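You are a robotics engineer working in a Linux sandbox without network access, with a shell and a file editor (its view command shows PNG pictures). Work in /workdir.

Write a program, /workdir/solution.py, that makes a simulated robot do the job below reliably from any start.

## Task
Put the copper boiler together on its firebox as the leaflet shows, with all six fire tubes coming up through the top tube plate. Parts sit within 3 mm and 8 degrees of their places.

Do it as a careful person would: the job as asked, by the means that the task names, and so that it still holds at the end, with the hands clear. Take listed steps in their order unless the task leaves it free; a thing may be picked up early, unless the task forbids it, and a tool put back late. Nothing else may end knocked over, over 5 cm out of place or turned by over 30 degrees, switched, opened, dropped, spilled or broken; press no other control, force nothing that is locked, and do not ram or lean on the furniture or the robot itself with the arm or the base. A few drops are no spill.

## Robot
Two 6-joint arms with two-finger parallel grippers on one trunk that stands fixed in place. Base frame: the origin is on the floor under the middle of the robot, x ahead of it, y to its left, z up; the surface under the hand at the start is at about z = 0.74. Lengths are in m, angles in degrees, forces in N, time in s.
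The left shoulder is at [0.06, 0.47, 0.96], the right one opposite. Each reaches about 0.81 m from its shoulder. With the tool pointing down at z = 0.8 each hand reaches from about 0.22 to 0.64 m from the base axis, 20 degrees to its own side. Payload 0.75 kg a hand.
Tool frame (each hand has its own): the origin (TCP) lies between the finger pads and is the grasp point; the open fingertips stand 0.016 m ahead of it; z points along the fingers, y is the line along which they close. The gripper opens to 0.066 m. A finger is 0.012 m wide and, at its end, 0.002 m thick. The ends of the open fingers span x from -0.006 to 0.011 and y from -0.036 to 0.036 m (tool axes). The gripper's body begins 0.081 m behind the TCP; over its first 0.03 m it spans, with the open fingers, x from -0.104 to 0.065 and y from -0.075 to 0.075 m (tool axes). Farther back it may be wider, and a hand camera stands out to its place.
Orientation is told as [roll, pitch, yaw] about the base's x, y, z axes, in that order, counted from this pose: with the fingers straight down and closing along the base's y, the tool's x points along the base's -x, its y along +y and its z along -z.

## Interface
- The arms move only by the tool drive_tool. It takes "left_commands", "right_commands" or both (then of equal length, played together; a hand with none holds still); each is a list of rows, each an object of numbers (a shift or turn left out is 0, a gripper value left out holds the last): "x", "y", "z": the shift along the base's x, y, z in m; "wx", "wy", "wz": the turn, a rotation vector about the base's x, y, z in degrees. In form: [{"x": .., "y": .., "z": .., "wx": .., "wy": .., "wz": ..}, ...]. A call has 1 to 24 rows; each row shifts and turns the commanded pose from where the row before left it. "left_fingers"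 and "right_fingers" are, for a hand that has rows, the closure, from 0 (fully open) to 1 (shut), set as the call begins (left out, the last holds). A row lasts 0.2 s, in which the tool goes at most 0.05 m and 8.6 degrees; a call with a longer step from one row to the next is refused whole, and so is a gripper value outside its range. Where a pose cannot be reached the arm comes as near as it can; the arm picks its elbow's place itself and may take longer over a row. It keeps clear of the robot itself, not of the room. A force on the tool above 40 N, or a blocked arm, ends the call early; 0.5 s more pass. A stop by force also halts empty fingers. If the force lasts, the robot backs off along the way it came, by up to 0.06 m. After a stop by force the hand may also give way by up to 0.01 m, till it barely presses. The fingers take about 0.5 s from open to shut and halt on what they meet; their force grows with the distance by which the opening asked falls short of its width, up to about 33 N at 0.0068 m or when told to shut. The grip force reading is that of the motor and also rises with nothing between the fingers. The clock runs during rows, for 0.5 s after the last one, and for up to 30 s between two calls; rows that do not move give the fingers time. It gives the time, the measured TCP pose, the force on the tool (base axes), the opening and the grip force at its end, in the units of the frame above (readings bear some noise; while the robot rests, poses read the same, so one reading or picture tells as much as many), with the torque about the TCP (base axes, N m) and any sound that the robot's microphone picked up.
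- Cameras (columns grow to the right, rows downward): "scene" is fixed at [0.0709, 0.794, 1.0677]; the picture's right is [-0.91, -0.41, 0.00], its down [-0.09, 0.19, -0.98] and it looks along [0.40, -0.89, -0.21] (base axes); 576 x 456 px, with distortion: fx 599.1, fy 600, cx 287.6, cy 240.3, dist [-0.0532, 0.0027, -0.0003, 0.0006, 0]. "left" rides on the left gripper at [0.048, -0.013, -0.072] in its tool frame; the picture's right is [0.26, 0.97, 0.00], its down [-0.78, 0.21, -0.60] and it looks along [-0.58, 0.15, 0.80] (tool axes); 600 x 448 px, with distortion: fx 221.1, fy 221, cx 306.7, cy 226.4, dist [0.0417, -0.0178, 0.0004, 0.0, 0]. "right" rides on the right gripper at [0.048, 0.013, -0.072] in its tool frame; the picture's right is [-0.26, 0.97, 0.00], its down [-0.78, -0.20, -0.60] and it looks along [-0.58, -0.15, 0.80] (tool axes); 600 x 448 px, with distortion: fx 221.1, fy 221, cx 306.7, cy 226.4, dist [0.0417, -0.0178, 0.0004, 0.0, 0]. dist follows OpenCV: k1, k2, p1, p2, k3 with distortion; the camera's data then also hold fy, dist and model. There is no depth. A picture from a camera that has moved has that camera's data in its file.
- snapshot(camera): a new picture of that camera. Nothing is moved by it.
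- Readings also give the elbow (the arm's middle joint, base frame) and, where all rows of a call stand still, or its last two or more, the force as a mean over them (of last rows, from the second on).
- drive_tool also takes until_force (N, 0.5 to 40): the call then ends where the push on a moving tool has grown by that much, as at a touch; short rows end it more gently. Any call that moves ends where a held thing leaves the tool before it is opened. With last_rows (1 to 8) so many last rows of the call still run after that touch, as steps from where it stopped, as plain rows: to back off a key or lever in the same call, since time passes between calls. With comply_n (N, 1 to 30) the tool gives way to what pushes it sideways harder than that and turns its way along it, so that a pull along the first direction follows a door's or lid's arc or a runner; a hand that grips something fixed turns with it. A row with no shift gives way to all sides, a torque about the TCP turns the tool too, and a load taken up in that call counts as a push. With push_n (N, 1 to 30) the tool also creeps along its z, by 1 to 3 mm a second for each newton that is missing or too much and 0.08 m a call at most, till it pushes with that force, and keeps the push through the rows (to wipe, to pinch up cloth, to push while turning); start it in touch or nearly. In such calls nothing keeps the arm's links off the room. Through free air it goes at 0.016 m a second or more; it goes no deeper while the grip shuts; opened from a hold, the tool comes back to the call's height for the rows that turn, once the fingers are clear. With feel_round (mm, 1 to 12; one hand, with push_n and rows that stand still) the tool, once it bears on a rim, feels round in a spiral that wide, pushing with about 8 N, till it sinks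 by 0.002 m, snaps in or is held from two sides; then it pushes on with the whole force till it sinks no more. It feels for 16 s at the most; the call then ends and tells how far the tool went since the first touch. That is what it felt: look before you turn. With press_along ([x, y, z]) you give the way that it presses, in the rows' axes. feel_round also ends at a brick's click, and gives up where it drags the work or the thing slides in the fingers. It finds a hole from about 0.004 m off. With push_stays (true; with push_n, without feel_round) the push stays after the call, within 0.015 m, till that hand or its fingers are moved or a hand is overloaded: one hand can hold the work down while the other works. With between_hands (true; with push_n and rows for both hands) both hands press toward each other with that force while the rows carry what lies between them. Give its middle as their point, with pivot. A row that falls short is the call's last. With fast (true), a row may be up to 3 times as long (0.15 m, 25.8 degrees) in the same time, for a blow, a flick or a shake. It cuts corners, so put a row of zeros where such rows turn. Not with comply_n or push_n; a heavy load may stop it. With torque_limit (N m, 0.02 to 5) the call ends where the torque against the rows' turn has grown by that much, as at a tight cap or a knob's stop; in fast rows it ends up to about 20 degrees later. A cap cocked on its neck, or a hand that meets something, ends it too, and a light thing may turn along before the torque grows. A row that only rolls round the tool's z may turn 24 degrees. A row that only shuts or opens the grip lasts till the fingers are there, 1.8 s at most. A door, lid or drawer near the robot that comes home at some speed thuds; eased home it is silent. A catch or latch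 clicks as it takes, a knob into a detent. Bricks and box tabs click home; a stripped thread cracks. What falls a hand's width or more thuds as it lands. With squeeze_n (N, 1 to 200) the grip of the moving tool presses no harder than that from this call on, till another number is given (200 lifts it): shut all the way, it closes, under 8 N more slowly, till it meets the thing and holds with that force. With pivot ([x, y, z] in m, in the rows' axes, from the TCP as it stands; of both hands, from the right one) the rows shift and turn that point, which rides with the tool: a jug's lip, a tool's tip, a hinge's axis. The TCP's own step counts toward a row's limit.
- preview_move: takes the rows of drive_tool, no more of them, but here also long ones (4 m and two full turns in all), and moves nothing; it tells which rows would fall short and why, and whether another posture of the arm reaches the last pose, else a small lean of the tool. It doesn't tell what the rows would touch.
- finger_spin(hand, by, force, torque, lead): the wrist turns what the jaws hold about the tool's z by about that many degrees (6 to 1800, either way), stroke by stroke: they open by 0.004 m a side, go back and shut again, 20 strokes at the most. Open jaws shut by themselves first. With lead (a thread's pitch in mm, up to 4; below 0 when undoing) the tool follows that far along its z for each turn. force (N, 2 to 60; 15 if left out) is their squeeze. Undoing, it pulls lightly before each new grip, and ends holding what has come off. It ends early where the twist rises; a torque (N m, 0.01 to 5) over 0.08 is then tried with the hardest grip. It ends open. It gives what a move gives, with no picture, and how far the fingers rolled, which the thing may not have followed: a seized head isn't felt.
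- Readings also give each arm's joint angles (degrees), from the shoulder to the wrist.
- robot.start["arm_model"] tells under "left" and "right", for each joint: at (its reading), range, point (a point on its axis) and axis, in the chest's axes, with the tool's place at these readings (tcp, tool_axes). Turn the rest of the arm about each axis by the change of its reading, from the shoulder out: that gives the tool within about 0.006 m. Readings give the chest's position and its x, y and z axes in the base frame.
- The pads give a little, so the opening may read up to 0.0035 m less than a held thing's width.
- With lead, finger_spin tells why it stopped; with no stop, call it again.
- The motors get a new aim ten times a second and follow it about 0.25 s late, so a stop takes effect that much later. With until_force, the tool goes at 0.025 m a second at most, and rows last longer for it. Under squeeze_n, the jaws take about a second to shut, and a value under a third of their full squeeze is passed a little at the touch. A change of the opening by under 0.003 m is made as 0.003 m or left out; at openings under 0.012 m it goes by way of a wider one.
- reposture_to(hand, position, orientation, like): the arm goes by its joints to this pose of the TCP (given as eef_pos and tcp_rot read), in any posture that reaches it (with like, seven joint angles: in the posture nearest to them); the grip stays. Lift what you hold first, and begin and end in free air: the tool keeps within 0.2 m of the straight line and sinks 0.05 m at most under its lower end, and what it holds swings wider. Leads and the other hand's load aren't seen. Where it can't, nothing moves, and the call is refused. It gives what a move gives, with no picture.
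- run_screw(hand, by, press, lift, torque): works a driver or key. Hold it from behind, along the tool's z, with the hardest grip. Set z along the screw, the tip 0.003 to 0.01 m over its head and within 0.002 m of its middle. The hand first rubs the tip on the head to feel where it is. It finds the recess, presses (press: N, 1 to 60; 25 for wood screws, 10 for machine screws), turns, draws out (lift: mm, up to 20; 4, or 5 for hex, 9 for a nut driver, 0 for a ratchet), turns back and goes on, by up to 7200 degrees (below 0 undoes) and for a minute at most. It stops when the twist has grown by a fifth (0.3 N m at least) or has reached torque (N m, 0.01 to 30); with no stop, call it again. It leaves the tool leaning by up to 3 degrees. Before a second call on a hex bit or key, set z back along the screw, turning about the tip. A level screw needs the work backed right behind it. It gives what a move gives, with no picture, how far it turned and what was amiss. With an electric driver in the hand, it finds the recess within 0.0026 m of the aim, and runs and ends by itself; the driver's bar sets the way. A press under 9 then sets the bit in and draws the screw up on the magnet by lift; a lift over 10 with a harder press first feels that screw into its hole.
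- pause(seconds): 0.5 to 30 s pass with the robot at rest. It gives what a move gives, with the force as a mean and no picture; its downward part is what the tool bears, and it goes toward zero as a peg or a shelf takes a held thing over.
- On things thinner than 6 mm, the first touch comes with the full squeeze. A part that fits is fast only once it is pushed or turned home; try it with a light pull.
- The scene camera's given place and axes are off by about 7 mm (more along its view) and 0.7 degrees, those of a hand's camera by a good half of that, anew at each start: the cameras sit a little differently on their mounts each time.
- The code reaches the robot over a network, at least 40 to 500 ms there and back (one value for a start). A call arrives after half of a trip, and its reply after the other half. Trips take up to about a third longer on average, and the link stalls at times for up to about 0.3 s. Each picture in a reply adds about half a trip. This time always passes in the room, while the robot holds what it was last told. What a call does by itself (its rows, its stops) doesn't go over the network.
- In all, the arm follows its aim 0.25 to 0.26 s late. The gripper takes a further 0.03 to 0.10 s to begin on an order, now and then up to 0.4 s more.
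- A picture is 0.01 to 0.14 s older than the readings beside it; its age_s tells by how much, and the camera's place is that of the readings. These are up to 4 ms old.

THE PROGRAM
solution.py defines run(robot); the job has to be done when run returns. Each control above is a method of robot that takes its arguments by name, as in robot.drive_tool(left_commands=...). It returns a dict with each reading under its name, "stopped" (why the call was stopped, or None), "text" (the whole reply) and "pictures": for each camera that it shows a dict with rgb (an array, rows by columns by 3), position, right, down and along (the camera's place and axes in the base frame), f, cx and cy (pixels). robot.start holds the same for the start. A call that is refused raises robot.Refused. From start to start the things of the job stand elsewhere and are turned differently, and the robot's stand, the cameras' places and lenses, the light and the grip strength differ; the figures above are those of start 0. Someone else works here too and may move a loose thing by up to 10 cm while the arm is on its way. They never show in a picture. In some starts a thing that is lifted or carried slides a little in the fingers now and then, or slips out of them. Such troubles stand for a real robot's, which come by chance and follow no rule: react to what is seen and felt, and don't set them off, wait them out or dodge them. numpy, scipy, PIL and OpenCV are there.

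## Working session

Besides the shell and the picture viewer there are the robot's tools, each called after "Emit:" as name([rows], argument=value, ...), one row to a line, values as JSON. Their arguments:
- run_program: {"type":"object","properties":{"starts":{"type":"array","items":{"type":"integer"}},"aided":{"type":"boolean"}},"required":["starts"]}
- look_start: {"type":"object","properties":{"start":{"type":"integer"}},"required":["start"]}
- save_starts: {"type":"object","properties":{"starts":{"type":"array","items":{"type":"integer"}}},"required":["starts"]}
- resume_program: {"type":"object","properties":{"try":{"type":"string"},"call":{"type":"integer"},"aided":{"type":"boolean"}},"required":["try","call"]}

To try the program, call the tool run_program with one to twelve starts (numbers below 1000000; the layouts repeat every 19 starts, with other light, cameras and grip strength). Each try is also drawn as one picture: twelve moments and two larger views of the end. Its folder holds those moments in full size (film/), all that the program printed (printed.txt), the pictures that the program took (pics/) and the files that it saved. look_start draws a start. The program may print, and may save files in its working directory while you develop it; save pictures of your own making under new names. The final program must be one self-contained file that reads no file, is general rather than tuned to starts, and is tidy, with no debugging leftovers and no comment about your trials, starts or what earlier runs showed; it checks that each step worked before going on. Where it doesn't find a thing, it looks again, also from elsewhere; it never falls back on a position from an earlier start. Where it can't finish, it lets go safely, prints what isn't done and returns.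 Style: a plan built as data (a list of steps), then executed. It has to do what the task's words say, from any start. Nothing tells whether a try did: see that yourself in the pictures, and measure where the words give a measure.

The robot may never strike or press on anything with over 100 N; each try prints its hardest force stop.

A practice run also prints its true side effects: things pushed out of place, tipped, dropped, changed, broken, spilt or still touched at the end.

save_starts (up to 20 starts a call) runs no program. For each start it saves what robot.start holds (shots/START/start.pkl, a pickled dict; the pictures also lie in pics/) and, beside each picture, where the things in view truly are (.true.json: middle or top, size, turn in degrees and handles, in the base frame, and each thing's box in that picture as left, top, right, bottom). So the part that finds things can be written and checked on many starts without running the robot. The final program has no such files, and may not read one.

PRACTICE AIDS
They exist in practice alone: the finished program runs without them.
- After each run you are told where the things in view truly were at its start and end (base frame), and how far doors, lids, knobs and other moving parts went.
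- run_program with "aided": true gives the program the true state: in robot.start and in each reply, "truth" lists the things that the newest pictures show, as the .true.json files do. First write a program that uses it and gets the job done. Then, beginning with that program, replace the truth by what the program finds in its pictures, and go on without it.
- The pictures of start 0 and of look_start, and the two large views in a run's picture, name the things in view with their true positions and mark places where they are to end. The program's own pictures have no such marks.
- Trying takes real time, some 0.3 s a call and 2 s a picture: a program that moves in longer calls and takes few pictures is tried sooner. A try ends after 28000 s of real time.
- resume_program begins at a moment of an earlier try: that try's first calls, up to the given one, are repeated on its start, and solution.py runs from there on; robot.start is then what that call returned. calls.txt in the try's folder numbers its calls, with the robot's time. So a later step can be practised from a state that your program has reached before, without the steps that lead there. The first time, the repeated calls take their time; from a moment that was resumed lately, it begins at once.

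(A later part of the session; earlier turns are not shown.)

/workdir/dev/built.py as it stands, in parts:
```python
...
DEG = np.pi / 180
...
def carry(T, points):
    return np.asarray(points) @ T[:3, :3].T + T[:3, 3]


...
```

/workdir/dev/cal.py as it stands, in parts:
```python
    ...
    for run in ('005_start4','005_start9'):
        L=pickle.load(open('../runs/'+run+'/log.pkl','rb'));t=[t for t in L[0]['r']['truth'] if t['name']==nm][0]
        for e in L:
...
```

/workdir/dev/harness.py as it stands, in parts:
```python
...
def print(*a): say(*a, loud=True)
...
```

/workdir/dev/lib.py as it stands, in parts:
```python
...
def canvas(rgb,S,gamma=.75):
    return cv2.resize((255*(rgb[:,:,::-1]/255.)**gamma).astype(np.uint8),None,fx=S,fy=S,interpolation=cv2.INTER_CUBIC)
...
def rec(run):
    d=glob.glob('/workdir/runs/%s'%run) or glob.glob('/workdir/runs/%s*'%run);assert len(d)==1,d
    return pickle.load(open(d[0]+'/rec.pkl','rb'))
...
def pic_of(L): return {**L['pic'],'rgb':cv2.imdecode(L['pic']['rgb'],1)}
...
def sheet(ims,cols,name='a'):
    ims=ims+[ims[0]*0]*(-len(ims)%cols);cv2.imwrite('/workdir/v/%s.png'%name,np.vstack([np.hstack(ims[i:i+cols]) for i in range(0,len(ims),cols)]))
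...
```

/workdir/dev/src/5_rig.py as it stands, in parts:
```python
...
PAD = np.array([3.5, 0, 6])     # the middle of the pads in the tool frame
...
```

Emit:
run_program(starts=[3,8,14,16,15,5,1,7,13,10,12,6], aided=true)

```text
start 3: the program ran to its end; ended at 869 s after 458 calls; force stops 0; side effects: none; picture: runs/017_start3/film.png
truly, at the start (base frame, m): copper fire tube middle [0.371, 0.052, 0.795], turned -90.0 degrees; copper fire tube middle [0.371, -0.218, 0.795], turned -90.0 degrees; copper fire tube middle [0.405, 0.052, 0.795], turned -90.0 degrees; copper fire tube middle [0.405, -0.218, 0.795], turned -90.0 degrees; copper fire tube middle [0.439, 0.052, 0.795], turned -90.0 degrees; copper fire tube middle [0.439, -0.218, 0.795], turned -90.0 degrees; copper boiler shell middle [0.477, 0.255, 0.791], turned 78.0 degrees; top tube plate middle [0.391, -0.325, 0.762], turned 45.0 degrees; black smoke hood middle [0.424, -0.423, 0.765], turned -84.0 degrees; brass topped funnel pipe middle [0.296, 0.268, 0.772], turned 150.0 degrees; boiler firebox middle [0.435, -0.083, 0.784], turned -90.0 degrees; boiler kit board middle [0.385, -0.083, 0.754], turned -90.0 degrees; boiler leaflet middle [0.647, -0.089, 0.873], turned -91.0 degrees
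truly, at the end (base frame, m): copper boiler shell middle [0.435, -0.083, 0.838], turned -18.0 degrees; top tube plate middle [0.435, -0.083, 0.89], turned -30.0 degrees; black smoke hood middle [0.435, -0.083, 0.907], turned -94.0 degrees; brass topped funnel pipe middle [0.435, -0.083, 0.946], turned 178.0 degrees; boiler firebox middle [0.435, -0.083, 0.784], turned -90.0 degrees; boiler kit board middle [0.385, -0.083, 0.754], turned -90.0 degrees; boiler leaflet middle [0.647, -0.089, 0.873], turned -91.0 degrees
[335] !! stopped in row 7 (right hand): the held thing left the tool; the commanded pose is now the measured one
[335] smoke hood: the right arm was stopped (stopped in row 7 (right hand): the held thing left the tool; the commanded pose is now the measured one).
[360] !! stopped in row 7 (right hand): the held thing left the tool; the commanded pose is now the measured one
[360] smoke hood: the right arm was stopped (stopped in row 7 (right hand): the held thing left the tool; the commanded pose is now the measured one).
[458] The boiler is put together.
calls 458 strokes 15 cpu 96

start 8: the program ran to its end; ended at 823 s after 424 calls; force stops 0; side effects: none; picture: runs/017_start8/film.png
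truly, at the start (base frame, m): copper fire tube middle [0.421, 0.002, 0.795], turned -90.0 degrees; copper fire tube middle [0.421, -0.268, 0.795], turned -90.0 degrees; copper fire tube middle [0.455, 0.002, 0.795], turned -90.0 degrees; copper fire tube middle [0.455, -0.268, 0.795], turned -90.0 degrees; copper fire tube middle [0.489, 0.002, 0.795], turned -90.0 degrees; copper fire tube middle [0.489, -0.268, 0.795], turned -90.0 degrees; copper boiler shell middle [0.458, 0.142, 0.794], turned 146.0 degrees; top tube plate middle [0.391, -0.401, 0.762], turned -158.0 degrees; black smoke hood middle [0.559, -0.412, 0.769], turned 28.0 degrees; brass topped funnel pipe middle [0.353, 0.129, 0.781], turned -100.0 degrees; boiler kit board middle [0.435, -0.133, 0.754], turned -90.0 degrees; boiler firebox middle [0.485, -0.133, 0.784], turned -90.0 degrees
truly, at the end (base frame, m): copper boiler shell middle [0.485, -0.133, 0.838], turned 161.0 degrees; top tube plate middle [0.485, -0.133, 0.89], turned -90.0 degrees; black smoke hood middle [0.485, -0.134, 0.907], turned 39.0 degrees; brass topped funnel pipe middle [0.485, -0.133, 0.946], turned -113.0 degrees; boiler kit board middle [0.435, -0.133, 0.754], turned -90.0 degrees; boiler firebox middle [0.485, -0.133, 0.784], turned -90.0 degrees; boiler leaflet middle [0.697, -0.133, 0.873], turned -90.0 degrees
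[234] fire tube 6: the fire tube 6 did not stay in its place.
[346] !! stopped in row 8 (right hand): the held thing left the tool; the commanded pose is now the measured one
[346] smoke hood: the right arm was stopped (stopped in row 8 (right hand): the held thing left the tool; the commanded pose is now the measured one).
[424] The boiler is put together.
calls 424 strokes 12 cpu 84

start 14: the program ran to its end; ended at 762 s after 403 calls; force stops 0; side effects: none; picture: runs/017_start14/film.png
truly, at the start (base frame, m): copper fire tube middle [0.321, 0.052, 0.795], turned -90.0 degrees; copper fire tube middle [0.321, -0.218, 0.795], turned -90.0 degrees; copper fire tube middle [0.355, 0.052, 0.795], turned -90.0 degrees; copper fire tube middle [0.355, -0.218, 0.795], turned -90.0 degrees; copper fire tube middle [0.389, 0.052, 0.795], turned -90.0 degrees; copper fire tube middle [0.389, -0.218, 0.795], turned -90.0 degrees; copper boiler shell middle [0.424, 0.19, 0.794], turned 143.0 degrees; top tube plate middle [0.345, -0.415, 0.759], turned 39.0 degrees; black smoke hood middle [0.32, -0.319, 0.769], turned 73.0 degrees; brass topped funnel pipe middle [0.294, 0.191, 0.781], turned -170.0 degrees; boiler firebox middle [0.385, -0.083, 0.784], turned -90.0 degrees; boiler kit board middle [0.335, -0.083, 0.754], turned -90.0 degrees; boiler leaflet middle [0.597, -0.083, 0.873], turned -90.0 degrees
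truly, at the end (base frame, m): copper boiler shell middle [0.385, -0.083, 0.838], turned 85.0 degrees; top tube plate middle [0.385, -0.082, 0.89], turned 150.0 degrees; black smoke hood middle [0.385, -0.082, 0.907], turned 33.0 degrees; brass topped funnel pipe middle [0.385, -0.082, 0.946], turned -124.0 degrees; boiler firebox middle [0.385, -0.083, 0.784], turned -90.0 degrees; boiler kit board middle [0.335, -0.083, 0.754], turned -90.0 degrees; boiler leaflet middle [0.597, -0.083, 0.873], turned -90.0 degrees
[287] !! stopped in row 5 (right hand): the held thing left the tool; the commanded pose is now the measured one
[287] top tube plate: the right arm was stopped (stopped in row 5 (right hand): the held thing left the tool; the commanded pose is now the measured one).
[403] The boiler is put together.
calls 403 strokes 11 cpu 88

start 16: the program ran to its end; ended at 786 s after 393 calls; force stops 0; side effects: none; picture: runs/017_start16/film.png
truly, at the start (base frame, m): copper fire tube middle [0.321, 0.152, 0.795], turned -90.0 degrees; copper fire tube middle [0.321, -0.118, 0.795], turned -90.0 degrees; copper fire tube middle [0.355, 0.152, 0.795], turned -90.0 degrees; copper fire tube middle [0.355, -0.118, 0.795], turned -90.0 degrees; copper fire tube middle [0.389, 0.152, 0.795], turned -90.0 degrees; copper fire tube middle [0.389, -0.118, 0.795], turned -90.0 degrees; copper boiler shell middle [0.472, 0.304, 0.794], turned 172.0 degrees; top tube plate middle [0.282, -0.284, 0.762], turned -24.0 degrees; black smoke hood middle [0.387, -0.234, 0.769], turned 175.0 degrees; brass topped funnel pipe middle [0.242, 0.371, 0.752], turned 13.0 degrees; boiler firebox middle [0.385, 0.017, 0.784], turned -90.0 degrees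; boiler kit board middle [0.335, 0.017, 0.754], turned -90.0 degrees; boiler leaflet middle [0.597, 0.017, 0.873], turned -90.0 degrees
truly, at the end (base frame, m): copper boiler shell middle [0.385, 0.017, 0.838], turned 154.0 degrees; top tube plate middle [0.384, 0.017, 0.89], turned -90.0 degrees; black smoke hood middle [0.384, 0.017, 0.907], turned -109.0 degrees; brass topped funnel pipe middle [0.242, 0.371, 0.752], turned 13.0 degrees; boiler firebox middle [0.385, 0.017, 0.784], turned -90.0 degrees; boiler kit board middle [0.335, 0.017, 0.754], turned -90.0 degrees; boiler leaflet middle [0.597, 0.017, 0.873], turned -90.0 degrees
[325] funnel: no hand can take the funnel.
[343] funnel: no hand can take the funnel.
[355] funnel: no hand can take the funnel.
[367] funnel: no hand can take the funnel.
[379] funnel: no hand can take the funnel.
[391] funnel: no hand can take the funnel.
[393] Not done: funnel
calls 393 strokes 10 cpu 109

start 15: the program ran to its end; ended at 689 s after 370 calls; force stops 0; side effects: none; picture: runs/017_start15/film.png
truly, at the start (base frame, m): copper fire tube middle [0.371, 0.052, 0.795], turned -90.0 degrees; copper fire tube middle [0.371, -0.218, 0.795], turned -90.0 degrees; copper fire tube middle [0.405, 0.052, 0.795], turned -90.0 degrees; copper fire tube middle [0.405, -0.218, 0.795], turned -90.0 degrees; copper fire tube middle [0.439, 0.052, 0.795], turned -90.0 degrees; copper fire tube middle [0.439, -0.218, 0.795], turned -90.0 degrees; copper boiler shell middle [0.343, 0.158, 0.794], turned 33.0 degrees; top tube plate middle [0.325, -0.412, 0.76], turned 143.0 degrees; black smoke hood middle [0.416, -0.339, 0.769], turned 178.0 degrees; brass topped funnel pipe middle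 [0.311, 0.271, 0.752], turned -149.0 degrees; boiler firebox middle [0.435, -0.083, 0.784], turned -90.0 degrees; boiler kit board middle [0.385, -0.083, 0.754], turned -90.0 degrees; boiler leaflet middle [0.647, -0.083, 0.873], turned -90.0 degrees
truly, at the end (base frame, m): copper boiler shell middle [0.434, -0.083, 0.838], turned 83.0 degrees; top tube plate middle [0.434, -0.083, 0.89], turned 90.0 degrees; black smoke hood middle [0.434, -0.083, 0.907], turned -108.0 degrees; brass topped funnel pipe middle [0.434, -0.083, 0.946], turned 132.0 degrees; boiler firebox middle [0.435, -0.083, 0.784], turned -90.0 degrees; boiler kit board middle [0.385, -0.083, 0.754], turned -90.0 degrees; boiler leaflet middle [0.647, -0.083, 0.873], turned -90.0 degrees
[370] The boiler is put together.
calls 370 strokes 11 cpu 78

start 5: the program ran to its end; ended at 740 s after 376 calls; force stops 0; side effects: none; picture: runs/017_start5/film.png
truly, at the start (base frame, m): copper fire tube middle [0.321, 0.102, 0.795], turned -90.0 degrees; copper fire tube middle [0.321, -0.168, 0.795], turned -90.0 degrees; copper fire tube middle [0.355, 0.102, 0.795], turned -90.0 degrees; copper fire tube middle [0.355, -0.168, 0.795], turned -90.0 degrees; copper fire tube middle [0.389, 0.102, 0.795], turned -90.0 degrees; copper fire tube middle [0.389, -0.168, 0.795], turned -90.0 degrees; copper boiler shell middle [0.299, 0.302, 0.791], turned -99.0 degrees; top tube plate middle [0.267, -0.288, 0.762], turned 8.0 degrees; black smoke hood middle [0.404, -0.376, 0.765], turned -117.0 degrees; brass topped funnel pipe middle [0.456, 0.279, 0.781], turned -34.0 degrees; boiler firebox middle [0.385, -0.033, 0.784], turned -90.0 degrees; boiler kit board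 middle [0.335, -0.033, 0.754], turned -90.0 degrees; boiler leaflet middle [0.597, -0.033, 0.873], turned -90.0 degrees
truly, at the end (base frame, m): copper boiler shell middle [0.385, -0.033, 0.838], turned -91.0 degrees; top tube plate middle [0.385, -0.033, 0.89], turned -90.0 degrees; black smoke hood middle [0.386, -0.033, 0.907], turned -109.0 degrees; brass topped funnel pipe middle [0.386, -0.033, 0.946], turned -16.0 degrees; boiler firebox middle [0.385, -0.033, 0.784], turned -90.0 degrees; boiler kit board middle [0.335, -0.033, 0.754], turned -90.0 degrees; boiler leaflet middle [0.597, -0.033, 0.873], turned -90.0 degrees
[376] The boiler is put together.
calls 376 strokes 11 cpu 84

start 1: the program ran to its end; ended at 797 s after 356 calls; force stops 0; side effects: none; picture: runs/017_start1/film.png
truly, at the start (base frame, m): copper fire tube middle [0.421, 0.102, 0.795], turned -90.0 degrees; copper fire tube middle [0.421, -0.168, 0.795], turned -90.0 degrees; copper fire tube middle [0.455, 0.102, 0.795], turned -90.0 degrees; copper fire tube middle [0.455, -0.168, 0.795], turned -90.0 degrees; copper fire tube middle [0.489, 0.102, 0.795], turned -90.0 degrees; copper fire tube middle [0.489, -0.168, 0.795], turned -90.0 degrees; copper boiler shell middle [0.367, 0.265, 0.794], turned 62.0 degrees; top tube plate middle [0.404, -0.362, 0.76], turned -25.0 degrees; black smoke hood middle [0.496, -0.332, 0.769], turned 70.0 degrees; brass topped funnel pipe middle [0.451, 0.265, 0.781], turned 94.0 degrees; boiler kit board middle [0.435, -0.033, 0.754], turned -90.0 degrees; boiler firebox middle [0.485, -0.033, 0.784], turned -90.0 degrees; boiler leaflet middle [0.697, -0.033, 0.873], turned -90.0 degrees
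truly, at the end (base frame, m): copper boiler shell middle [0.485, -0.033, 0.838], turned 74.0 degrees; top tube plate middle [0.485, -0.032, 0.89], turned -30.0 degrees; black smoke hood middle [0.485, -0.033, 0.907], turned 144.0 degrees; brass topped funnel pipe middle [0.485, -0.032, 0.946], turned 120.0 degrees; boiler kit board middle [0.435, -0.033, 0.754], turned -90.0 degrees; boiler firebox middle [0.485, -0.033, 0.784], turned -90.0 degrees
[356] The boiler is put together.
calls 356 strokes 11 cpu 62

start 7: the program ran to its end; ended at 347 s after 167 calls; force stops 0; side effects: none; picture: runs/017_start7/film.png
truly, at the start (base frame, m): copper fire tube middle [0.421, 0.052, 0.795], turned -90.0 degrees; copper fire tube middle [0.421, -0.218, 0.795], turned -90.0 degrees; copper fire tube middle [0.455, 0.052, 0.795], turned -90.0 degrees; copper fire tube middle [0.455, -0.218, 0.795], turned -90.0 degrees; copper fire tube middle [0.489, 0.052, 0.795], turned -90.0 degrees; copper fire tube middle [0.489, -0.218, 0.795], turned -90.0 degrees; copper boiler shell middle [0.479, 0.154, 0.794], turned -64.0 degrees; top tube plate middle [0.379, -0.418, 0.759], turned 121.0 degrees; black smoke hood middle [0.482, -0.371, 0.769], turned -17.0 degrees; brass topped funnel pipe middle [0.383, 0.218, 0.781], turned -96.0 degrees; boiler kit board middle [0.435, -0.083, 0.754], turned -90.0 degrees; boiler firebox middle [0.485, -0.083, 0.784], turned -90.0 degrees; boiler leaflet middle [0.701, -0.071, 0.873], turned -90.0 degrees
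truly, at the end (base frame, m): copper fire tube middle [0.485, -0.065, 0.845], turned -121.0 degrees; copper fire tube middle [0.485, -0.102, 0.845], turned -103.0 degrees; copper fire tube middle [0.455, 0.052, 0.795], turned -90.0 degrees; copper fire tube middle [0.501, -0.092, 0.845], turned -60.0 degrees; copper fire tube middle [0.489, 0.052, 0.795], turned -90.0 degrees; copper fire tube middle [0.501, -0.074, 0.845], turned -76.0 degrees; copper boiler shell middle [0.479, 0.154, 0.794], turned -64.0 degrees; top tube plate middle [0.379, -0.418, 0.759], turned 121.0 degrees; black smoke hood middle [0.482, -0.371, 0.769], turned -17.0 degrees; brass topped funnel pipe middle [0.383, 0.218, 0.781], turned -96.0 degrees; boiler firebox middle [0.485, -0.083, 0.784], turned -90.0 degrees; boiler kit board middle [0.435, -0.083, 0.754], turned -90.0 degrees; boiler leaflet middle [0.701, -0.071, 0.873], turned -90.0 degrees
[167] !! left hand out of reach, approached as far as the arm can: row 23 (row 23: the arm would meet the other arm; short by 0.013 m and 3.0 degrees)
[167] fire tube 5: the left hand has no free way.
[167] fire tube 5: the left hand has no free way.
[167] fire tube 5: the left hand has no free way.
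[167] fire tube 5: the left hand has no free way.
[167] fire tube 5: the left hand has no free way.
[167] fire tube 5: the left hand has no free way.
[167] clearing the hands: the left hand has no free way.
[167] clearing the hands: the left hand has no free way.
[167] clearing the hands: the left hand has no free way.
[167] clearing the hands: the left hand has no free way.
[167] clearing the hands: the left hand has no free way.
[167] clearing the hands: the left hand has no free way.
[167] Not done: fire tube 5, fire tube 6, shell, top tube plate, smoke hood, funnel
calls 167 strokes 4 cpu 47

start 13: the program ran to its end; ended at 639 s after 341 calls; force stops 0; side effects: none; picture: runs/017_start13/film.png
truly, at the start (base frame, m): copper fire tube middle [0.371, 0.102, 0.795], turned -90.0 degrees; copper fire tube middle [0.371, -0.168, 0.795], turned -90.0 degrees; copper fire tube middle [0.405, 0.102, 0.795], turned -90.0 degrees; copper fire tube middle [0.405, -0.168, 0.795], turned -90.0 degrees; copper fire tube middle [0.439, 0.102, 0.795], turned -90.0 degrees; copper fire tube middle [0.439, -0.168, 0.795], turned -90.0 degrees; copper boiler shell middle [0.522, 0.28, 0.791], turned 158.0 degrees; top tube plate middle [0.324, -0.279, 0.762], turned -112.0 degrees; black smoke hood middle [0.453, -0.363, 0.767], turned -164.0 degrees; brass topped funnel pipe middle [0.446, 0.236, 0.781], turned 170.0 degrees; boiler firebox middle [0.435, -0.033, 0.784], turned -90.0 degrees; boiler kit board middle [0.385, -0.033, 0.754], turned -90.0 degrees
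truly, at the end (base frame, m): copper boiler shell middle [0.435, -0.033, 0.838], turned 86.0 degrees; top tube plate middle [0.435, -0.033, 0.89], turned -29.0 degrees; black smoke hood middle [0.435, -0.033, 0.907], turned -169.0 degrees; brass topped funnel pipe middle [0.435, -0.034, 0.946], turned 97.0 degrees; boiler firebox middle [0.435, -0.033, 0.784], turned -90.0 degrees; boiler kit board middle [0.385, -0.033, 0.754], turned -90.0 degrees; boiler leaflet middle [0.651, -0.035, 0.873], turned -90.0 degrees
[341] The boiler is put together.
calls 341 strokes 11 cpu 64

start 10: the program ran to its end; ended at 713 s after 357 calls; force stops 0; side effects: none; picture: runs/017_start10/film.png
truly, at the start (base frame, m): copper fire tube middle [0.271, 0.152, 0.795], turned -90.0 degrees; copper fire tube middle [0.271, -0.118, 0.795], turned -90.0 degrees; copper fire tube middle [0.305, 0.152, 0.795], turned -90.0 degrees; copper fire tube middle [0.305, -0.118, 0.795], turned -90.0 degrees; copper fire tube middle [0.339, 0.152, 0.795], turned -90.0 degrees; copper fire tube middle [0.339, -0.118, 0.795], turned -90.0 degrees; copper boiler shell middle [0.35, 0.3, 0.794], turned 41.0 degrees; top tube plate middle [0.235, -0.301, 0.762], turned 65.0 degrees; black smoke hood middle [0.392, -0.235, 0.769], turned 132.0 degrees; brass topped funnel pipe middle [0.282, 0.321, 0.781], turned -179.0 degrees; boiler firebox middle [0.335, 0.017, 0.784], turned -90.0 degrees; boiler kit board middle [0.285, 0.017, 0.754], turned -90.0 degrees; boiler leaflet middle [0.544, 0.039, 0.873], turned -89.0 degrees
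truly, at the end (base frame, m): copper boiler shell middle [0.335, 0.016, 0.838], turned 57.0 degrees; top tube plate middle [0.335, 0.016, 0.89], turned 31.0 degrees; black smoke hood middle [0.335, 0.016, 0.907], turned 114.0 degrees; brass topped funnel pipe middle [0.335, 0.015, 0.946], turned -152.0 degrees; boiler firebox middle [0.335, 0.017, 0.784], turned -90.0 degrees; boiler kit board middle [0.285, 0.017, 0.754], turned -90.0 degrees; boiler leaflet middle [0.544, 0.039, 0.873], turned -89.0 degrees
[162] fire tube 5: the right hand has no free way.
[357] The boiler is put together.
calls 357 strokes 11 cpu 76

start 12: the program ran to its end; ended at 978 s after 444 calls; force stops 0; side effects: none; picture: runs/017_start12/film.png
truly, at the start (base frame, m): copper fire tube middle [0.371, 0.002, 0.795], turned -90.0 degrees; copper fire tube middle [0.371, -0.268, 0.795], turned -90.0 degrees; copper fire tube middle [0.405, 0.002, 0.795], turned -90.0 degrees; copper fire tube middle [0.405, -0.268, 0.795], turned -90.0 degrees; copper fire tube middle [0.439, 0.002, 0.795], turned -90.0 degrees; copper fire tube middle [0.439, -0.268, 0.795], turned -90.0 degrees; copper boiler shell middle [0.476, 0.172, 0.794], turned -29.0 degrees; top tube plate middle [0.366, -0.435, 0.762], turned 177.0 degrees; black smoke hood middle [0.464, -0.438, 0.769], turned 177.0 degrees; brass topped funnel pipe middle [0.292, 0.131, 0.781], turned -95.0 degrees; boiler firebox middle [0.435, -0.133, 0.784], turned -90.0 degrees; boiler kit board middle [0.385, -0.133, 0.754], turned -90.0 degrees; boiler leaflet middle [0.648, -0.114, 0.873], turned -91.0 degrees
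truly, at the end (base frame, m): copper boiler shell middle [0.435, -0.133, 0.838], turned 0.0 degrees; top tube plate middle [0.435, -0.133, 0.89], turned -90.0 degrees; black smoke hood middle [0.435, -0.132, 0.907], turned -94.0 degrees; brass topped funnel pipe middle [0.435, -0.133, 0.946], turned -51.0 degrees; boiler firebox middle [0.435, -0.133, 0.784], turned -90.0 degrees; boiler kit board middle [0.385, -0.133, 0.754], turned -90.0 degrees; boiler leaflet middle [0.648, -0.114, 0.873], turned -91.0 degrees
[207] fire tube 6: the left hand has no free way.
[231] fire tube 6: the left hand has no free way.
[261] fire tube 6: the left hand has no free way.
[444] The boiler is put together.
calls 444 strokes 11 cpu 99

start 6: the program ran to its end; ended at 768 s after 359 calls; force stops 0; side effects: none; picture: runs/017_start6/film.png
truly, at the start (base frame, m): copper fire tube middle [0.371, 0.152, 0.795], turned -90.0 degrees; copper fire tube middle [0.371, -0.118, 0.795], turned -90.0 degrees; copper fire tube middle [0.405, 0.152, 0.795], turned -90.0 degrees; copper fire tube middle [0.405, -0.118, 0.795], turned -90.0 degrees; copper fire tube middle [0.439, 0.152, 0.795], turned -90.0 degrees; copper fire tube middle [0.439, -0.118, 0.795], turned -90.0 degrees; copper boiler shell middle [0.459, 0.298, 0.794], turned 66.0 degrees; top tube plate middle [0.312, -0.256, 0.762], turned -11.0 degrees; black smoke hood middle [0.426, -0.32, 0.766], turned 39.0 degrees; brass topped funnel pipe middle [0.37, 0.331, 0.781], turned -18.0 degrees; boiler firebox middle [0.435, 0.017, 0.784], turned -90.0 degrees; boiler kit board middle [0.385, 0.017, 0.754], turned -90.0 degrees; boiler leaflet middle [0.646, 0.041, 0.873], turned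 -91.0 degrees
truly, at the end (base frame, m): copper boiler shell middle [0.435, 0.016, 0.838], turned 70.0 degrees; top tube plate middle [0.435, 0.017, 0.89], turned 30.0 degrees; black smoke hood middle [0.434, 0.017, 0.907], turned 35.0 degrees; brass topped funnel pipe middle [0.434, 0.017, 0.946], turned 13.0 degrees; boiler firebox middle [0.435, 0.017, 0.784], turned -90.0 degrees; boiler kit board middle [0.385, 0.017, 0.754], turned -90.0 degrees; boiler leaflet middle [0.646, 0.041, 0.873], turned -91.0 degrees
[359] The boiler is put together.
calls 359 strokes 11 cpu 70
```

```bash
cd /workdir/runs; awk -F'[][]' '$2>=318 && $2<=392' 017_start3/lines.txt | grep -v "^.....   look" | cut -c1-150; echo; awk -F'[][]' '$2>=330 && $2<=372' 017_start8/lines.txt | grep -v "   look"| cut -c1-150; echo;  awk -F'[][]' '$2>=270 && $2<=312' 017_start14/lines.txt | grep -v "   look"| cut -c1-150; grep -h "^.*hold" 017_*/lines.txt | awk '$3>12 && $3<17' | head -30
```

```text
[320] seated T [   0.9    0.3  128.2]
[320] STEP smoke hood
[325] take smoke hood #10 right lean 20
[332] hold 15.0 [-0.4 -0.8 37.9]
[335] !! stopped in row 7 (right hand): the held thing left the tool; the commanded pose is now the measured one
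[335] smoke hood: the right arm was stopped (stopped in row 7 (right hand): the held thing left the tool; the commanded pose is now the measured one).
[343] find smoke hood #11 left F
[344] find smoke hood #11 right T [ 421.5 -475.2  762.4] tilt 1
[348] is_there smoke hood #11 T
[348] STEP smoke hood
[351] take smoke hood #11 right lean 30
[359] hold 15.0 [-0.0  0.2 38.5]
[360] !! stopped in row 7 (right hand): the held thing left the tool; the commanded pose is now the measured one
[360] smoke hood: the right arm was stopped (stopped in row 7 (right hand): the held thing left the tool; the commanded pose is now the measured one).
[369] find smoke hood #12 left F
[370] find smoke hood #12 right T [ 425.8 -474.6  761.1] tilt 1
[374] is_there smoke hood #12 T
[374] STEP smoke hood
[378] take smoke hood #12 right lean 30
[387] hold 14.8 [  0.7   1.5  38.3]
[392] at [   0.2    2.4  176.6]

[331] seated T [   0.3    0.6  128.6]
[331] STEP smoke hood
[334] take smoke hood #10 right lean 20
[343] hold 14.8 [-0.1  0.5 38.4]
[346] !! stopped in row 8 (right hand): the held thing left the tool; the commanded pose is now the measured one
[346] smoke hood: the right arm was stopped (stopped in row 8 (right hand): the held thing left the tool; the commanded pose is now the measured one).
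[353] find smoke hood #11 left F
[354] find smoke hood #11 right T [ 566.5 -428.5  769.6] tilt 0
[357] is_there smoke hood #11 T
[357] STEP smoke hood
[360] take smoke hood #11 right lean 20
[361]   JOLT firebox right [0.82, 0.95]
[367] hold 14.8 [  0.2   0.2  38.5]
[371] at [ -0.5   0.6 178.9]

[275] take top tube plate #9 right lean 30
[276]   JOLT firebox right [0.85, 0.96]
[284] hold 14.9 [ 2.5 -0.1 23.2]
[287] !! stopped in row 5 (right hand): the held thing left the tool; the commanded pose is now the measured one
[287] top tube plate: the right arm was stopped (stopped in row 5 (right hand): the held thing left the tool; the commanded pose is now the measured o
[296] find top tube plate #11 left F
[297] find top tube plate #11 right T [ 334.6 -421.5  762.8] tilt 12
[301] is_there top tube plate #11 T
[301] STEP top tube plate
[304] take top tube plate #11 right lean 30
[311] hold 14.9 [ 1.6 -0.7 22.0]
[268] hold 15.2 [  0.7   0.0  23.5]
[301] hold 15.0 [ 2.8 -0.3 39.5]
[274] hold 15.1 [  0.8   0.7  22.8]
[302] hold 15.1 [  0.7   0.5  38.2]
[362] hold 15.2 [ 0.5 -0.3 23.0]
[390] hold 15.2 [ 0.6 -0.6 38.3]
[259] hold 15.1 [-0.2  0.5 22.9]
[288] hold 14.8 [ 0.5 -0.1 38.3]
[284] hold 14.9 [ 2.5 -0.1 23.2]
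[311] hold 14.9 [ 1.6 -0.7 22.0]
[342] hold 14.9 [  0.1   0.8  38.5]
[288] hold 15.2 [  0.5   1.0  22.3]
[319] hold 15.0 [  1.2   0.0  38.0]
[274] hold 15.0 [-0.3  0.3 22.5]
[306] hold 15.0 [  0.0   0.6  37.8]
[302] hold 15.1 [-0.3  0.4 22.8]
[332] hold 15.0 [-0.4 -0.8 37.9]
[359] hold 15.0 [-0.0  0.2 38.5]
[387] hold 14.8 [  0.7   1.5  38.3]
[285] hold 15.1 [-0.0  0.7 22.4]
[317] hold 14.8 [  2.5   0.3  38.4]
[275] hold 15.0 [ 0.1 -0.2 22.6]
[306] hold 14.9 [  0.1   0.6  39.2]
[314] hold 14.8 [ 0.2 -0.6 22.8]
[343] hold 14.8 [-0.1  0.5 38.4]
[367] hold 14.8 [  0.2   0.2  38.5]
```

```bash
cd /workdir/dev; export OMP_NUM_THREADS=1; cat > c9.py <<'E'
from lib import *
R=rec(sys.argv[1]);a,b=int(sys.argv[2]),int(sys.argv[3])
for n,k,arg,r in R['calls']:
    if a<=n<=b:
        h='left' if 'left_commands' in arg or arg.get('hand')=='left' else 'right'
        rows=arg.get(h+'_commands',[])
        mx=max([norm([q['x'],q['y'],q['z']])*1000 for q in rows] or [0]);mw=max([norm([q['wx'],q['wy'],q['wz']]) for q in rows] or [0])
        print(n,k[:5],h,len(rows),'max %.0fmm %.1fdeg'%(mx,mw),arg.get(h+'_fingers',''),np.array(r[h+'_eef_pos'])*1000,r[h+'_tcp_rot'],r[h+'_opening'],r[h+'_grip_force'],r[h+'_contact_force'],r['time'],r.get('sound',''),(r['stopped'] or '')[:50])
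E
python3 c9.py 017_start3 330 336; python3 c9.py 017_start3 357 361;python3 c9.py 017_start3 385 391; python3 c9.py 017_start8 342 346; python3 c9.py 017_start14 283 287
python3 - <<'E'
from lib import *
ims=[]
for run,ns in (('017_start3',(334,389)),('017_start8',(345,369)),('017_start14',(286,313))):
    R=rec(run)
    for n in ns:
        L=min(R['looks'],key=lambda L:abs(L['n']-n));im=canvas(pic_of(L)['rgb'],3,.6)[130*3:280*3,230*3:380*3];cv2.putText(im,'%s %d'%(run,L['n']),(5,15),0,.5,(0,255,255));ims.append(im)
sheet([ims[i] for i in (0,2,4,1,3,5)],3)
E
```

```text
331 drive right 7 max 11mm 1.3deg  [ 423.90 -436.50  790.70] [8.7, -29.1, 40.0] 0.034 0.0 [2.3, -0.9, -1.3] 630.8  
332 drive right 3 max 0mm 0.0deg 1.0 [ 424.30 -437.50  792.00] [8.6, -29.1, 39.9] 0.015 33.2 [-2.1, 0.8, 0.5] 632.2  
333 drive right 11 max 14mm 1.3deg  [ 424.50 -436.70  822.20] [8.7, -29.4, 39.8] 0.015 33.6 [-0.7, -0.5, -2.7] 635.1  
335 drive right 10 max 19mm 1.3deg  [ 426.80 -435.00  894.00] [8.7, -30.7, 40.2] 0.0 25.6 [-0.1, 0.8, 0.2] 638.4  stopped in row 7 (right hand): the held thing left
336 drive left 17 max 25mm 5.1deg  [  314.00   189.30  1003.80] [1.9, -0.7, -43.9] 0.066 0.0 [-1.7, 2.7, -3.2] 642.4  
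357 drive right 6 max 10mm 0.6deg  [ 420.10 -473.30  783.20] [2.8, -28.5, -63.3] 0.034 0.0 [2.6, 0.7, 0.8] 679.8  
358 drive right 5 max 9mm 1.4deg  [ 417.90 -472.90  782.10] [2.2, -28.3, -62.8] 0.034 0.1 [-0.4, 0.4, -0.2] 681.4  
359 drive right 3 max 0mm 0.0deg 1.0 [ 418.20 -473.00  782.80] [2.3, -28.4, -62.8] 0.015 32.7 [-0.1, 0.1, 0.1] 683.0  
360 drive right 11 max 11mm 1.1deg  [ 421.30 -472.00  810.00] [3.2, -28.6, -62.7] 0.0 25.7 [1.6, -0.9, 0.0] 685.2  stopped in row 7 (right hand): the held thing left
361 drive left 17 max 25mm 5.0deg  [  315.70   187.30  1004.80] [2.1, -1.0, -43.7] 0.066 0.1 [-0.1, -0.3, -1.2] 689.3  
385 drive right 5 max 6mm 0.8deg  [ 432.10 -479.20  786.40] [-0.3, -31.2, 80.0] 0.034 0.2 [0.3, 0.1, -1.6] 733.3  
386 drive right 5 max 7mm 0.8deg  [ 433.40 -479.00  786.60] [-1.0, -31.4, 80.7] 0.034 0.0 [1.6, -0.5, 0.0] 734.9  
387 drive right 3 max 0mm 0.0deg 1.0 [ 433.90 -479.00  787.10] [-0.9, -31.5, 80.3] 0.0148 32.9 [3.1, -1.1, 1.2] 736.3  
388 drive right 11 max 13mm 1.2deg  [ 433.70 -479.90  816.40] [-1.2, -31.8, 80.1] 0.0148 32.9 [0.5, -1.1, -1.0] 739.3  
390 drive right 13 max 19mm 1.4deg  [ 433.60 -474.70  923.00] [-1.4, -32.7, 81.0] 0.0148 33.2 [0.7, -0.1, -2.3] 743.9  
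391 drive right 24 max 23mm 2.3deg  [ 453.80 -129.60  963.50] [0.2, -28.8, 45.4] 0.0148 32.7 [-4.6, -4.9, -1.5] 749.3  
342 drive right 5 max 9mm 0.8deg  [ 558.00 -413.00  791.90] [-1.4, -20.1, -19.7] 0.0338 0.1 [-2.3, -0.7, -1.1] 656.6  
343 drive right 3 max 0mm 0.0deg 1.0 [ 559.20 -412.40  794.30] [-1.3, -20.3, -19.7] 0.0148 32.8 [-3.3, -0.7, -1.1] 658.1  
344 drive right 11 max 20mm 1.8deg  [ 558.40 -412.00  824.90] [-1.1, -20.3, -19.7] 0.0148 33.1 [-1.9, -0.5, -1.7] 661.0  
346 drive right 9 max 24mm 1.5deg  [ 559.20 -411.50  886.50] [-1.2, -20.4, -19.4] 0.0 25.9 [-4.1, -0.3, -0.7] 664.3  stopped in row 8 (right hand): the held thing left
283 drive right 5 max 2mm 0.3deg  [ 332.50 -421.80  771.10] [11.4, -36.6, 36.5] 0.0338 0.0 [0.4, 0.1, -0.7] 529.3  
284 drive right 3 max 0mm 0.0deg 1.0 [ 332.70 -421.60  771.20] [11.4, -36.7, 36.6] 0.0149 32.7 [0.3, 0.0, -0.8] 530.7  
285 drive right 11 max 8mm 1.0deg  [ 334.30 -422.70  800.30] [10.9, -36.9, 36.5] 0.0149 32.6 [1.0, 0.8, -2.9] 533.5  
287 drive right 12 max 16mm 1.2deg  [ 338.90 -424.70  853.20] [9.8, -37.7, 36.2] 0.0 26.1 [-0.2, 0.5, -0.4] 536.6  stopped in row 5 (right hand): the held thing left
```

View /workdir/v/a.png

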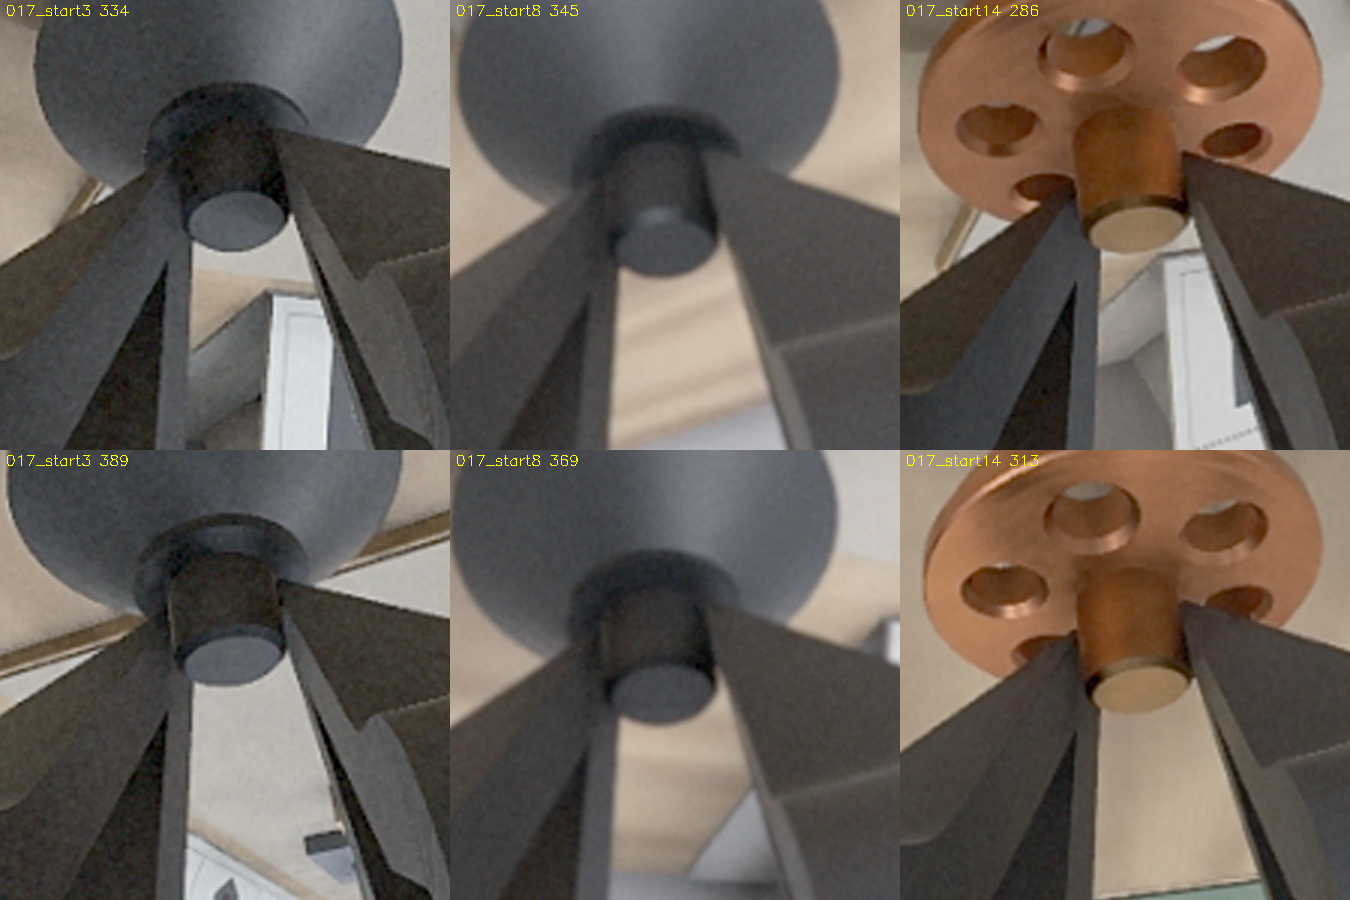

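```bash
cd /workdir/dev; export OMP_NUM_THREADS=1; grep -H JOLT ../runs/017_*/lines.txt | grep -v firebox | sed 's|../runs/||;s|/lines.txt||' | head -40; grep -c "JOLT firebox" ../runs/017_*/lines.txt | tr '\n' ' ' | sed 's|../runs/||g;s|/lines.txt||g'; cat > s1.py <<'E'
from lib import *
for d in sorted(glob.glob('/workdir/runs/%s*'%sys.argv[1])):
    R=rec(os.path.basename(d));seq={}
    for L in R['looks']:
        for h,n in L['held'].items():
            if n: seq.setdefault(n,[]).append(inv(L['world']['local'][n]))
    out=[]
    for n,Ts in seq.items():
        p=np.array([carry(T,PAD) for T in Ts]);a=np.array([np.arccos(-T[2,2])/DEG for T in Ts])
        out.append('%s %+.1f/%+.0f'%(n.split()[-2][:4],p[-1,2]-p[0,2],a[-1]-a[0]))
    print(d[-8:],' '.join(out))
E
python3 s1.py 017
```

```text
017_start1:[346]   JOLT funnel #8 left [0.8, 0.95]
017_start10:[49]   JOLT funnel #8 right [0.66, 0.75]
017_start10:[292]   JOLT top tube plate #9 left [0.77, 0.86]
017_start12:[14]   JOLT shell #7 left [0.73, 0.95]
017_start12:[165]   JOLT fire tube #5 right [0.87, 0.96]
017_start12:[216]   JOLT funnel #8 left [0.45, 0.65]
017_start13:[36]   JOLT smoke hood #10 left [0.79, 0.89]
017_start13:[39]   JOLT smoke hood #10 left [0.89, 1.0]
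017_start13:[219]   JOLT shell #7 left [0.84, 0.98]
017_start14:[14]   JOLT shell #7 left [0.61, 0.77]
017_start15:[13]   JOLT shell #7 left [0.82, 0.93]
017_start15:[42]   JOLT shell #7 right [0.05, 0.96]
017_start16:[41]   JOLT shell #7 left [0.15, 0.86]
017_start5:[360]   JOLT funnel #8 left [0.73, 0.83]
017_start6:[231]   JOLT shell #7 left [0.6, 0.89]
017_start6:[249]   JOLT shell #7 left [0.84, 0.96]
017_start6:[264]   JOLT shell #7 right [0.9, 0.99]
017_start7:[43]   JOLT shell #7 right [0.06, 1.0]
017_start8:[47]   JOLT smoke hood #10 right [0.86, 1.0]
017_start8:[49]   JOLT shell #7 right [0.76, 0.93]
017_start8:[237]   JOLT funnel #8 left [0.85, 0.95]
017_start8:[243]   JOLT fire tube #6 right [0.82, 0.96]
017_start8:[245]   JOLT fire tube #6 right [0.84, 0.94]
017_start8:[400]   JOLT funnel #8 right [0.36, 1.0]
017_start1:3 017_start10:2 017_start12:0 017_start13:2 017_start14:1 017_start15:0 017_start16:1 017_start3:0 017_start5:0 017_start6:0 017_start7:0 017_start8:3 7_start1 tube -0.6/-0 tube -0.4/-0 tube -0.5/+0 tube +0.0/+0 tube -0.2/+0 tube -0.6/-0 shel -1.2/+0 plat +0.3/-0 hood -0.8/+1 funn -0.4/-0
_start10 tube -0.6/-0 tube -0.7/+0 tube -0.3/-0 tube +0.3/+1 tube -0.2/+0 tube +0.2/+0 shel -0.4/+0 plat -0.3/-1 hood -0.2/+0 funn -0.4/-0
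_start12 tube -0.8/-0 tube -0.3/+0 tube -0.7/-0 tube -0.5/+0 tube -0.1/+3 tube -1.3/-20 shel -1.2/+0 plat -0.4/+0 hood -0.4/+0 funn -0.3/+1
_start13 tube +0.7/+0 tube -0.5/-0 tube -0.8/+0 tube -0.3/-0 tube -0.3/+0 tube -0.2/+0 shel +1.3/-0 plat -0.2/+0 hood +0.2/+0 funn +0.4/+0
_start14 tube -0.7/+0 tube +0.0/+0 tube -1.1/+0 tube -1.3/-0 tube +0.1/-0 tube -0.5/-0 shel -1.3/+0 plat +0.0/+0 plat -0.0/-0 hood -0.4/+1 funn +0.2/+0
_start15 tube -0.1/+0 tube +0.1/+0 tube -0.8/+1 tube -0.6/+0 tube -0.7/+1 tube -0.3/+0 shel -0.7/+0 plat -0.5/-0 hood -0.3/+1 funn +0.2/-0
_start16 tube +0.2/+0 tube -0.4/+0 tube -0.2/+0 tube -0.3/+0 tube -0.5/+1 tube +0.0/+1 shel -0.6/+0 plat +0.3/-0 hood +0.1/+0
7_start3 tube -0.2/+0 tube +0.1/-0 tube -0.9/+0 tube -0.2/+1 tube -0.1/-0 tube -0.8/+0 shel -0.7/+1 plat -0.1/+0 hood +0.0/+0 hood -0.1/+1 funn -0.7/+0
7_start5 tube +0.0/+0 tube -0.2/-0 tube -1.0/+0 tube -0.6/+1 tube -0.2/+0 tube -0.6/-0 shel +1.3/+0 plat -0.3/-0 hood -0.3/+1 funn +0.2/+1
7_start6 tube +0.1/+0 tube +0.2/+0 tube -0.5/+0 tube -0.7/+0 tube -0.0/+1 tube -0.5/+0 shel -0.2/+0 plat +0.1/-0 hood -0.7/-0 funn -1.1/-0
7_start7 tube -0.3/+0 tube -0.1/+0 tube -0.8/-0 tube -0.2/+1
7_start8 tube -0.3/-0 tube +0.1/+0 tube +0.0/+0 tube +0.1/+0 tube -0.3/+0 tube -2.4/-10 shel +0.0/+0 plat +0.1/-0 hood +0.0/+0 hood -0.9/+0 funn +12.2/-19
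```

```bash
cd /workdir/dev; export OMP_NUM_THREADS=1; ls ../runs/017_start7/film; tail -22 ../runs/017_start7/lines.txt | head -11 | cut -c1-150; python3 c9.py 017_start7 160 170; echo; awk -F'[][]' '$2>=150 && $2<=172' ../runs/017_start10/lines.txt | grep -v "   look"| cut -c1-150;  echo; awk -F'[][]' '$2>=186 && $2<=300' ../runs/017_start12/lines.txt | grep -v "   look"| cut -c1-150; echo; awk -F'[][]' '$2>=205 && $2<=260' ../runs/017_start8/lines.txt | cut -c1-190
```

```text
00_0s.png
01_17s.png
02_43s.png
03_62s.png
04_91s.png
05_111s.png
06_142s.png
07_168s.png
08_212s.png
09_250s.png
10_309s.png
11_347s.png
[149] stroke 10 [-1.1  1.3 63.2] [2.9, -3.2, 0.0]
[149] at [-1.1  1.3 63.2]
[151]   look l firebx:0.94/143 rackss:1.00/47 fire 4:1.00/13 | r firebx:0.91/172 rackss:0.90/20 fire 4:-
[151] seen [-0.8  1.5 63.2]
[152] lower T [-0.7  0.5 58.5]
[156]   look l firebx:0.92/111 rackss:1.00/37 fire 4:1.00/13 | r firebx:0.90/171 rackss:0.95/21 fire 4:0.85/13
[156] seated T [  0.0   0.1  54.3]
[156] STEP fire tube 5
[167] !! left hand out of reach, approached as far as the arm can: row 23 (row 23: the arm would meet the other arm; short by 0.013 m and 3.0 degrees)
[167] fire tube 5: the left hand has no free way.
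[167] fire tube 5: the left hand has no free way.
160 drive right 7 max 28mm 2.0deg  [ 507.90 -179.50  960.90] [-0.5, -48.5, 105.2] 0.027 0.0 [4.9, 1.5, -0.2] 322.1  
161 drive right 24 max 18mm 5.1deg  [ 441.90   43.60  958.30] [-2.1, -31.0, 45.9] 0.027 0.1 [-1.3, -3.7, 0.8] 327.7  
162 drive right 2 max 10mm 0.6deg  [ 442.00   43.60  958.40] [-2.0, -31.0, 45.5] 0.027 0.0 [-2.3, -1.8, -1.5] 328.8  
163 drive right 8 max 28mm 1.6deg  [ 440.40   43.20  910.20] [-2.1, -30.8, 45.9] 0.027 0.1 [-4.7, -7.5, -1.8] 331.2  
164 drive left 3 max 0mm 0.0deg 0.0 [  310.30   185.60  1012.40] [-2.7, -0.7, -44.3] 0.0657 0.0 [-0.7, 1.7, -1.8] 334.1  
165 drive left 14 max 14mm 0.9deg  [  249.50   251.40  1032.80] [-2.8, -0.6, -44.4] 0.0657 0.0 [0.0, 0.8, -0.6] 338.6  
166 drive left 12 max 20mm 2.1deg  [  249.20   251.90  1128.30] [-2.6, -0.4, -45.1] 0.0657 0.0 [0.9, -1.5, 0.7] 341.8  
167 drive left 24 max 18mm 4.0deg  [ 301.70   -3.00 1129.40] [9.8, -48.5, -16.4] 0.0657 0.1 [-1.4, 9.4, -3.5] 347.1  

[150] at [  0.3   0.5  75.4]
[152] seen [-0.3  0.7 75.3]
[153] stroke 10 [-1.0  1.1 62.2] [0.9, -2.2, -0.2]
[153] at [-1.0  1.1 62.2]
[155] seen [-0.5  0.8 62.3]
[156] lower T [-0.2  0.6 60.9]
[160] seated T [-0.2  0.0 54.5]
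[160] STEP fire tube 5
[162] fire tube 5: the right hand has no free way.
[167] STEP fire tube 5
[171] take fire tube #4 left lean 30

[186] lower T [  0.0   0.1  60.2]
[190] seated T [ 0.1 -0.1 53.7]
[190] STEP fire tube 6
[195] take fire tube #6 left lean 40
[204] hold 7.8 [ 0.3 -0.2 79.5]
[207] fire tube 6: the left hand has no free way.
[216]   JOLT funnel #8 left [0.45, 0.65]
[216] STEP fire tube 6
[220] take fire tube #6 left lean 40
[227] hold 7.4 [ 0.7 -0.1 79.5]
[231] fire tube 6: the left hand has no free way.
[243] is_there fire tube #6 T
[245] is_there funnel #8 T
[245] STEP fire tube 6
[249] take fire tube #6 left lean 40
[258] hold 7.8 [ 0.7 -1.0 80.8]
[261] fire tube 6: the left hand has no free way.
[274] is_there fire tube #6 T
[274] STEP fire tube 6
[282] take fire tube #6 right lean 20
[289] hold 7.8 [-0.5 -0.5 79.6]
[295] at [ 1.3 -0.7 98.1]
[297] seen [ 0.7 -0.9 99.1]
[298] at [-0.2  0.5 75.6]
[300] seen [-0.4  0.4 75.7]

[205]   look r firebx:0.80/46 rackss:0.86/28 fire 6:0.98/53
[207]   JOLT firebox right [0.67, 0.79]
[207]   look r firebx:0.79/28 rackss:0.63/27 fire 6:0.98/53
[209] hold 7.6 [ 0.0 -0.2 79.1]
[211]   look r firebx:0.94/18 rackss:0.81/21 fire 6:1.00/53
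[214] at [ 0.2 -2.0 99.5]
[216]   look l firebx:0.87/157 rackss:1.00/85 fire 6:1.00/47 | r firebx:0.91/124 rackss:1.00/40 fire 6:0.95/20
[216] seen [ -0.0  -2.4 100.8]
[217] at [-0.1 -1.5 75.2]
[219]   look l firebx:0.88/173 rackss:1.00/85 fire 6:1.00/21 | r firebx:0.93/141 rackss:1.00/48 fire 6:-
[219] seen [ 0.0 -1.6 75.1]
[220] stroke 10 [-1.3 -0.8 61.2] [0.3, 1.2, -0.7]
[220] at [-1.3 -0.8 61.2]
[222]   look l firebx:0.88/146 rackss:0.99/85 fire 6:- | r firebx:0.97/146 rackss:1.00/55 fire 6:-
[222] seen [-1.1 -0.8 61.1]
[223] lower T [-0.1  0.4 60.8]
[227]   look l firebx:0.87/147 rackss:1.00/85 fire 6:- | r firebx:0.92/111 rackss:1.00/40 fire 6:-
[232]   look r firebx:0.95/152 rackss:1.00/67 fire 6:-
[234]   look r firebx:0.83/181 rackss:1.00/82 fire 6:0.93/14
[234] is_there fire tube #6 T
[234] seated F [-0.1 -0.1 49.1]
[234] fire tube 6: the fire tube 6 did not stay in its place.
[237]   JOLT funnel #8 left [0.85, 0.95]
[237]   look l firebx:0.97/146 rackss:1.00/62 fire 6:1.00/24 shell7:0.99/70 funne8:0.95/39 top t9:- smoke0:1.00/13 | r firebx:0.97/158 rackss:1.00/94 fire 6:- shell7:1.00/12 funne8:- top t9:
[237] STEP fire tube 6
[242] take fire tube #6 right lean 20
[243]   JOLT fire tube #6 right [0.82, 0.96]
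[243]   look r firebx:0.92/107 rackss:0.98/51 fire 6:0.96/28
[245]   JOLT fire tube #6 right [0.84, 0.94]
[245]   look r firebx:0.94/107 rackss:0.95/37 fire 6:0.94/32
[247]   look r firebx:0.98/99 rackss:1.00/28 fire 6:1.00/20
[249] hold 7.6 [-0.2  0.4 78.7]
[251]   look r firebx:0.91/95 rackss:1.00/27 fire 6:1.00/24
[253] at [-0.6 -1.9 99.7]
[255]   look l firebx:0.93/179 rackss:0.88/24 fire 6:1.00/23 | r firebx:0.88/128 rackss:1.00/18 fire 6:0.95/19
[255] seen [ -0.9  -3.0 100.5]
[256] at [-1.0 -0.2 74.5]
[258]   look l firebx:0.94/178 rackss:0.88/24 fire 6:- | r firebx:0.88/131 rackss:1.00/12 fire 6:1.00/13
[258] seen [-1.2 -0.2 74.4]
[259] stroke 10 [-0.6 -0.1 61.2] [-3.7, -2.5, -1.5]
[259] at [-0.6 -0.1 61.2]
```

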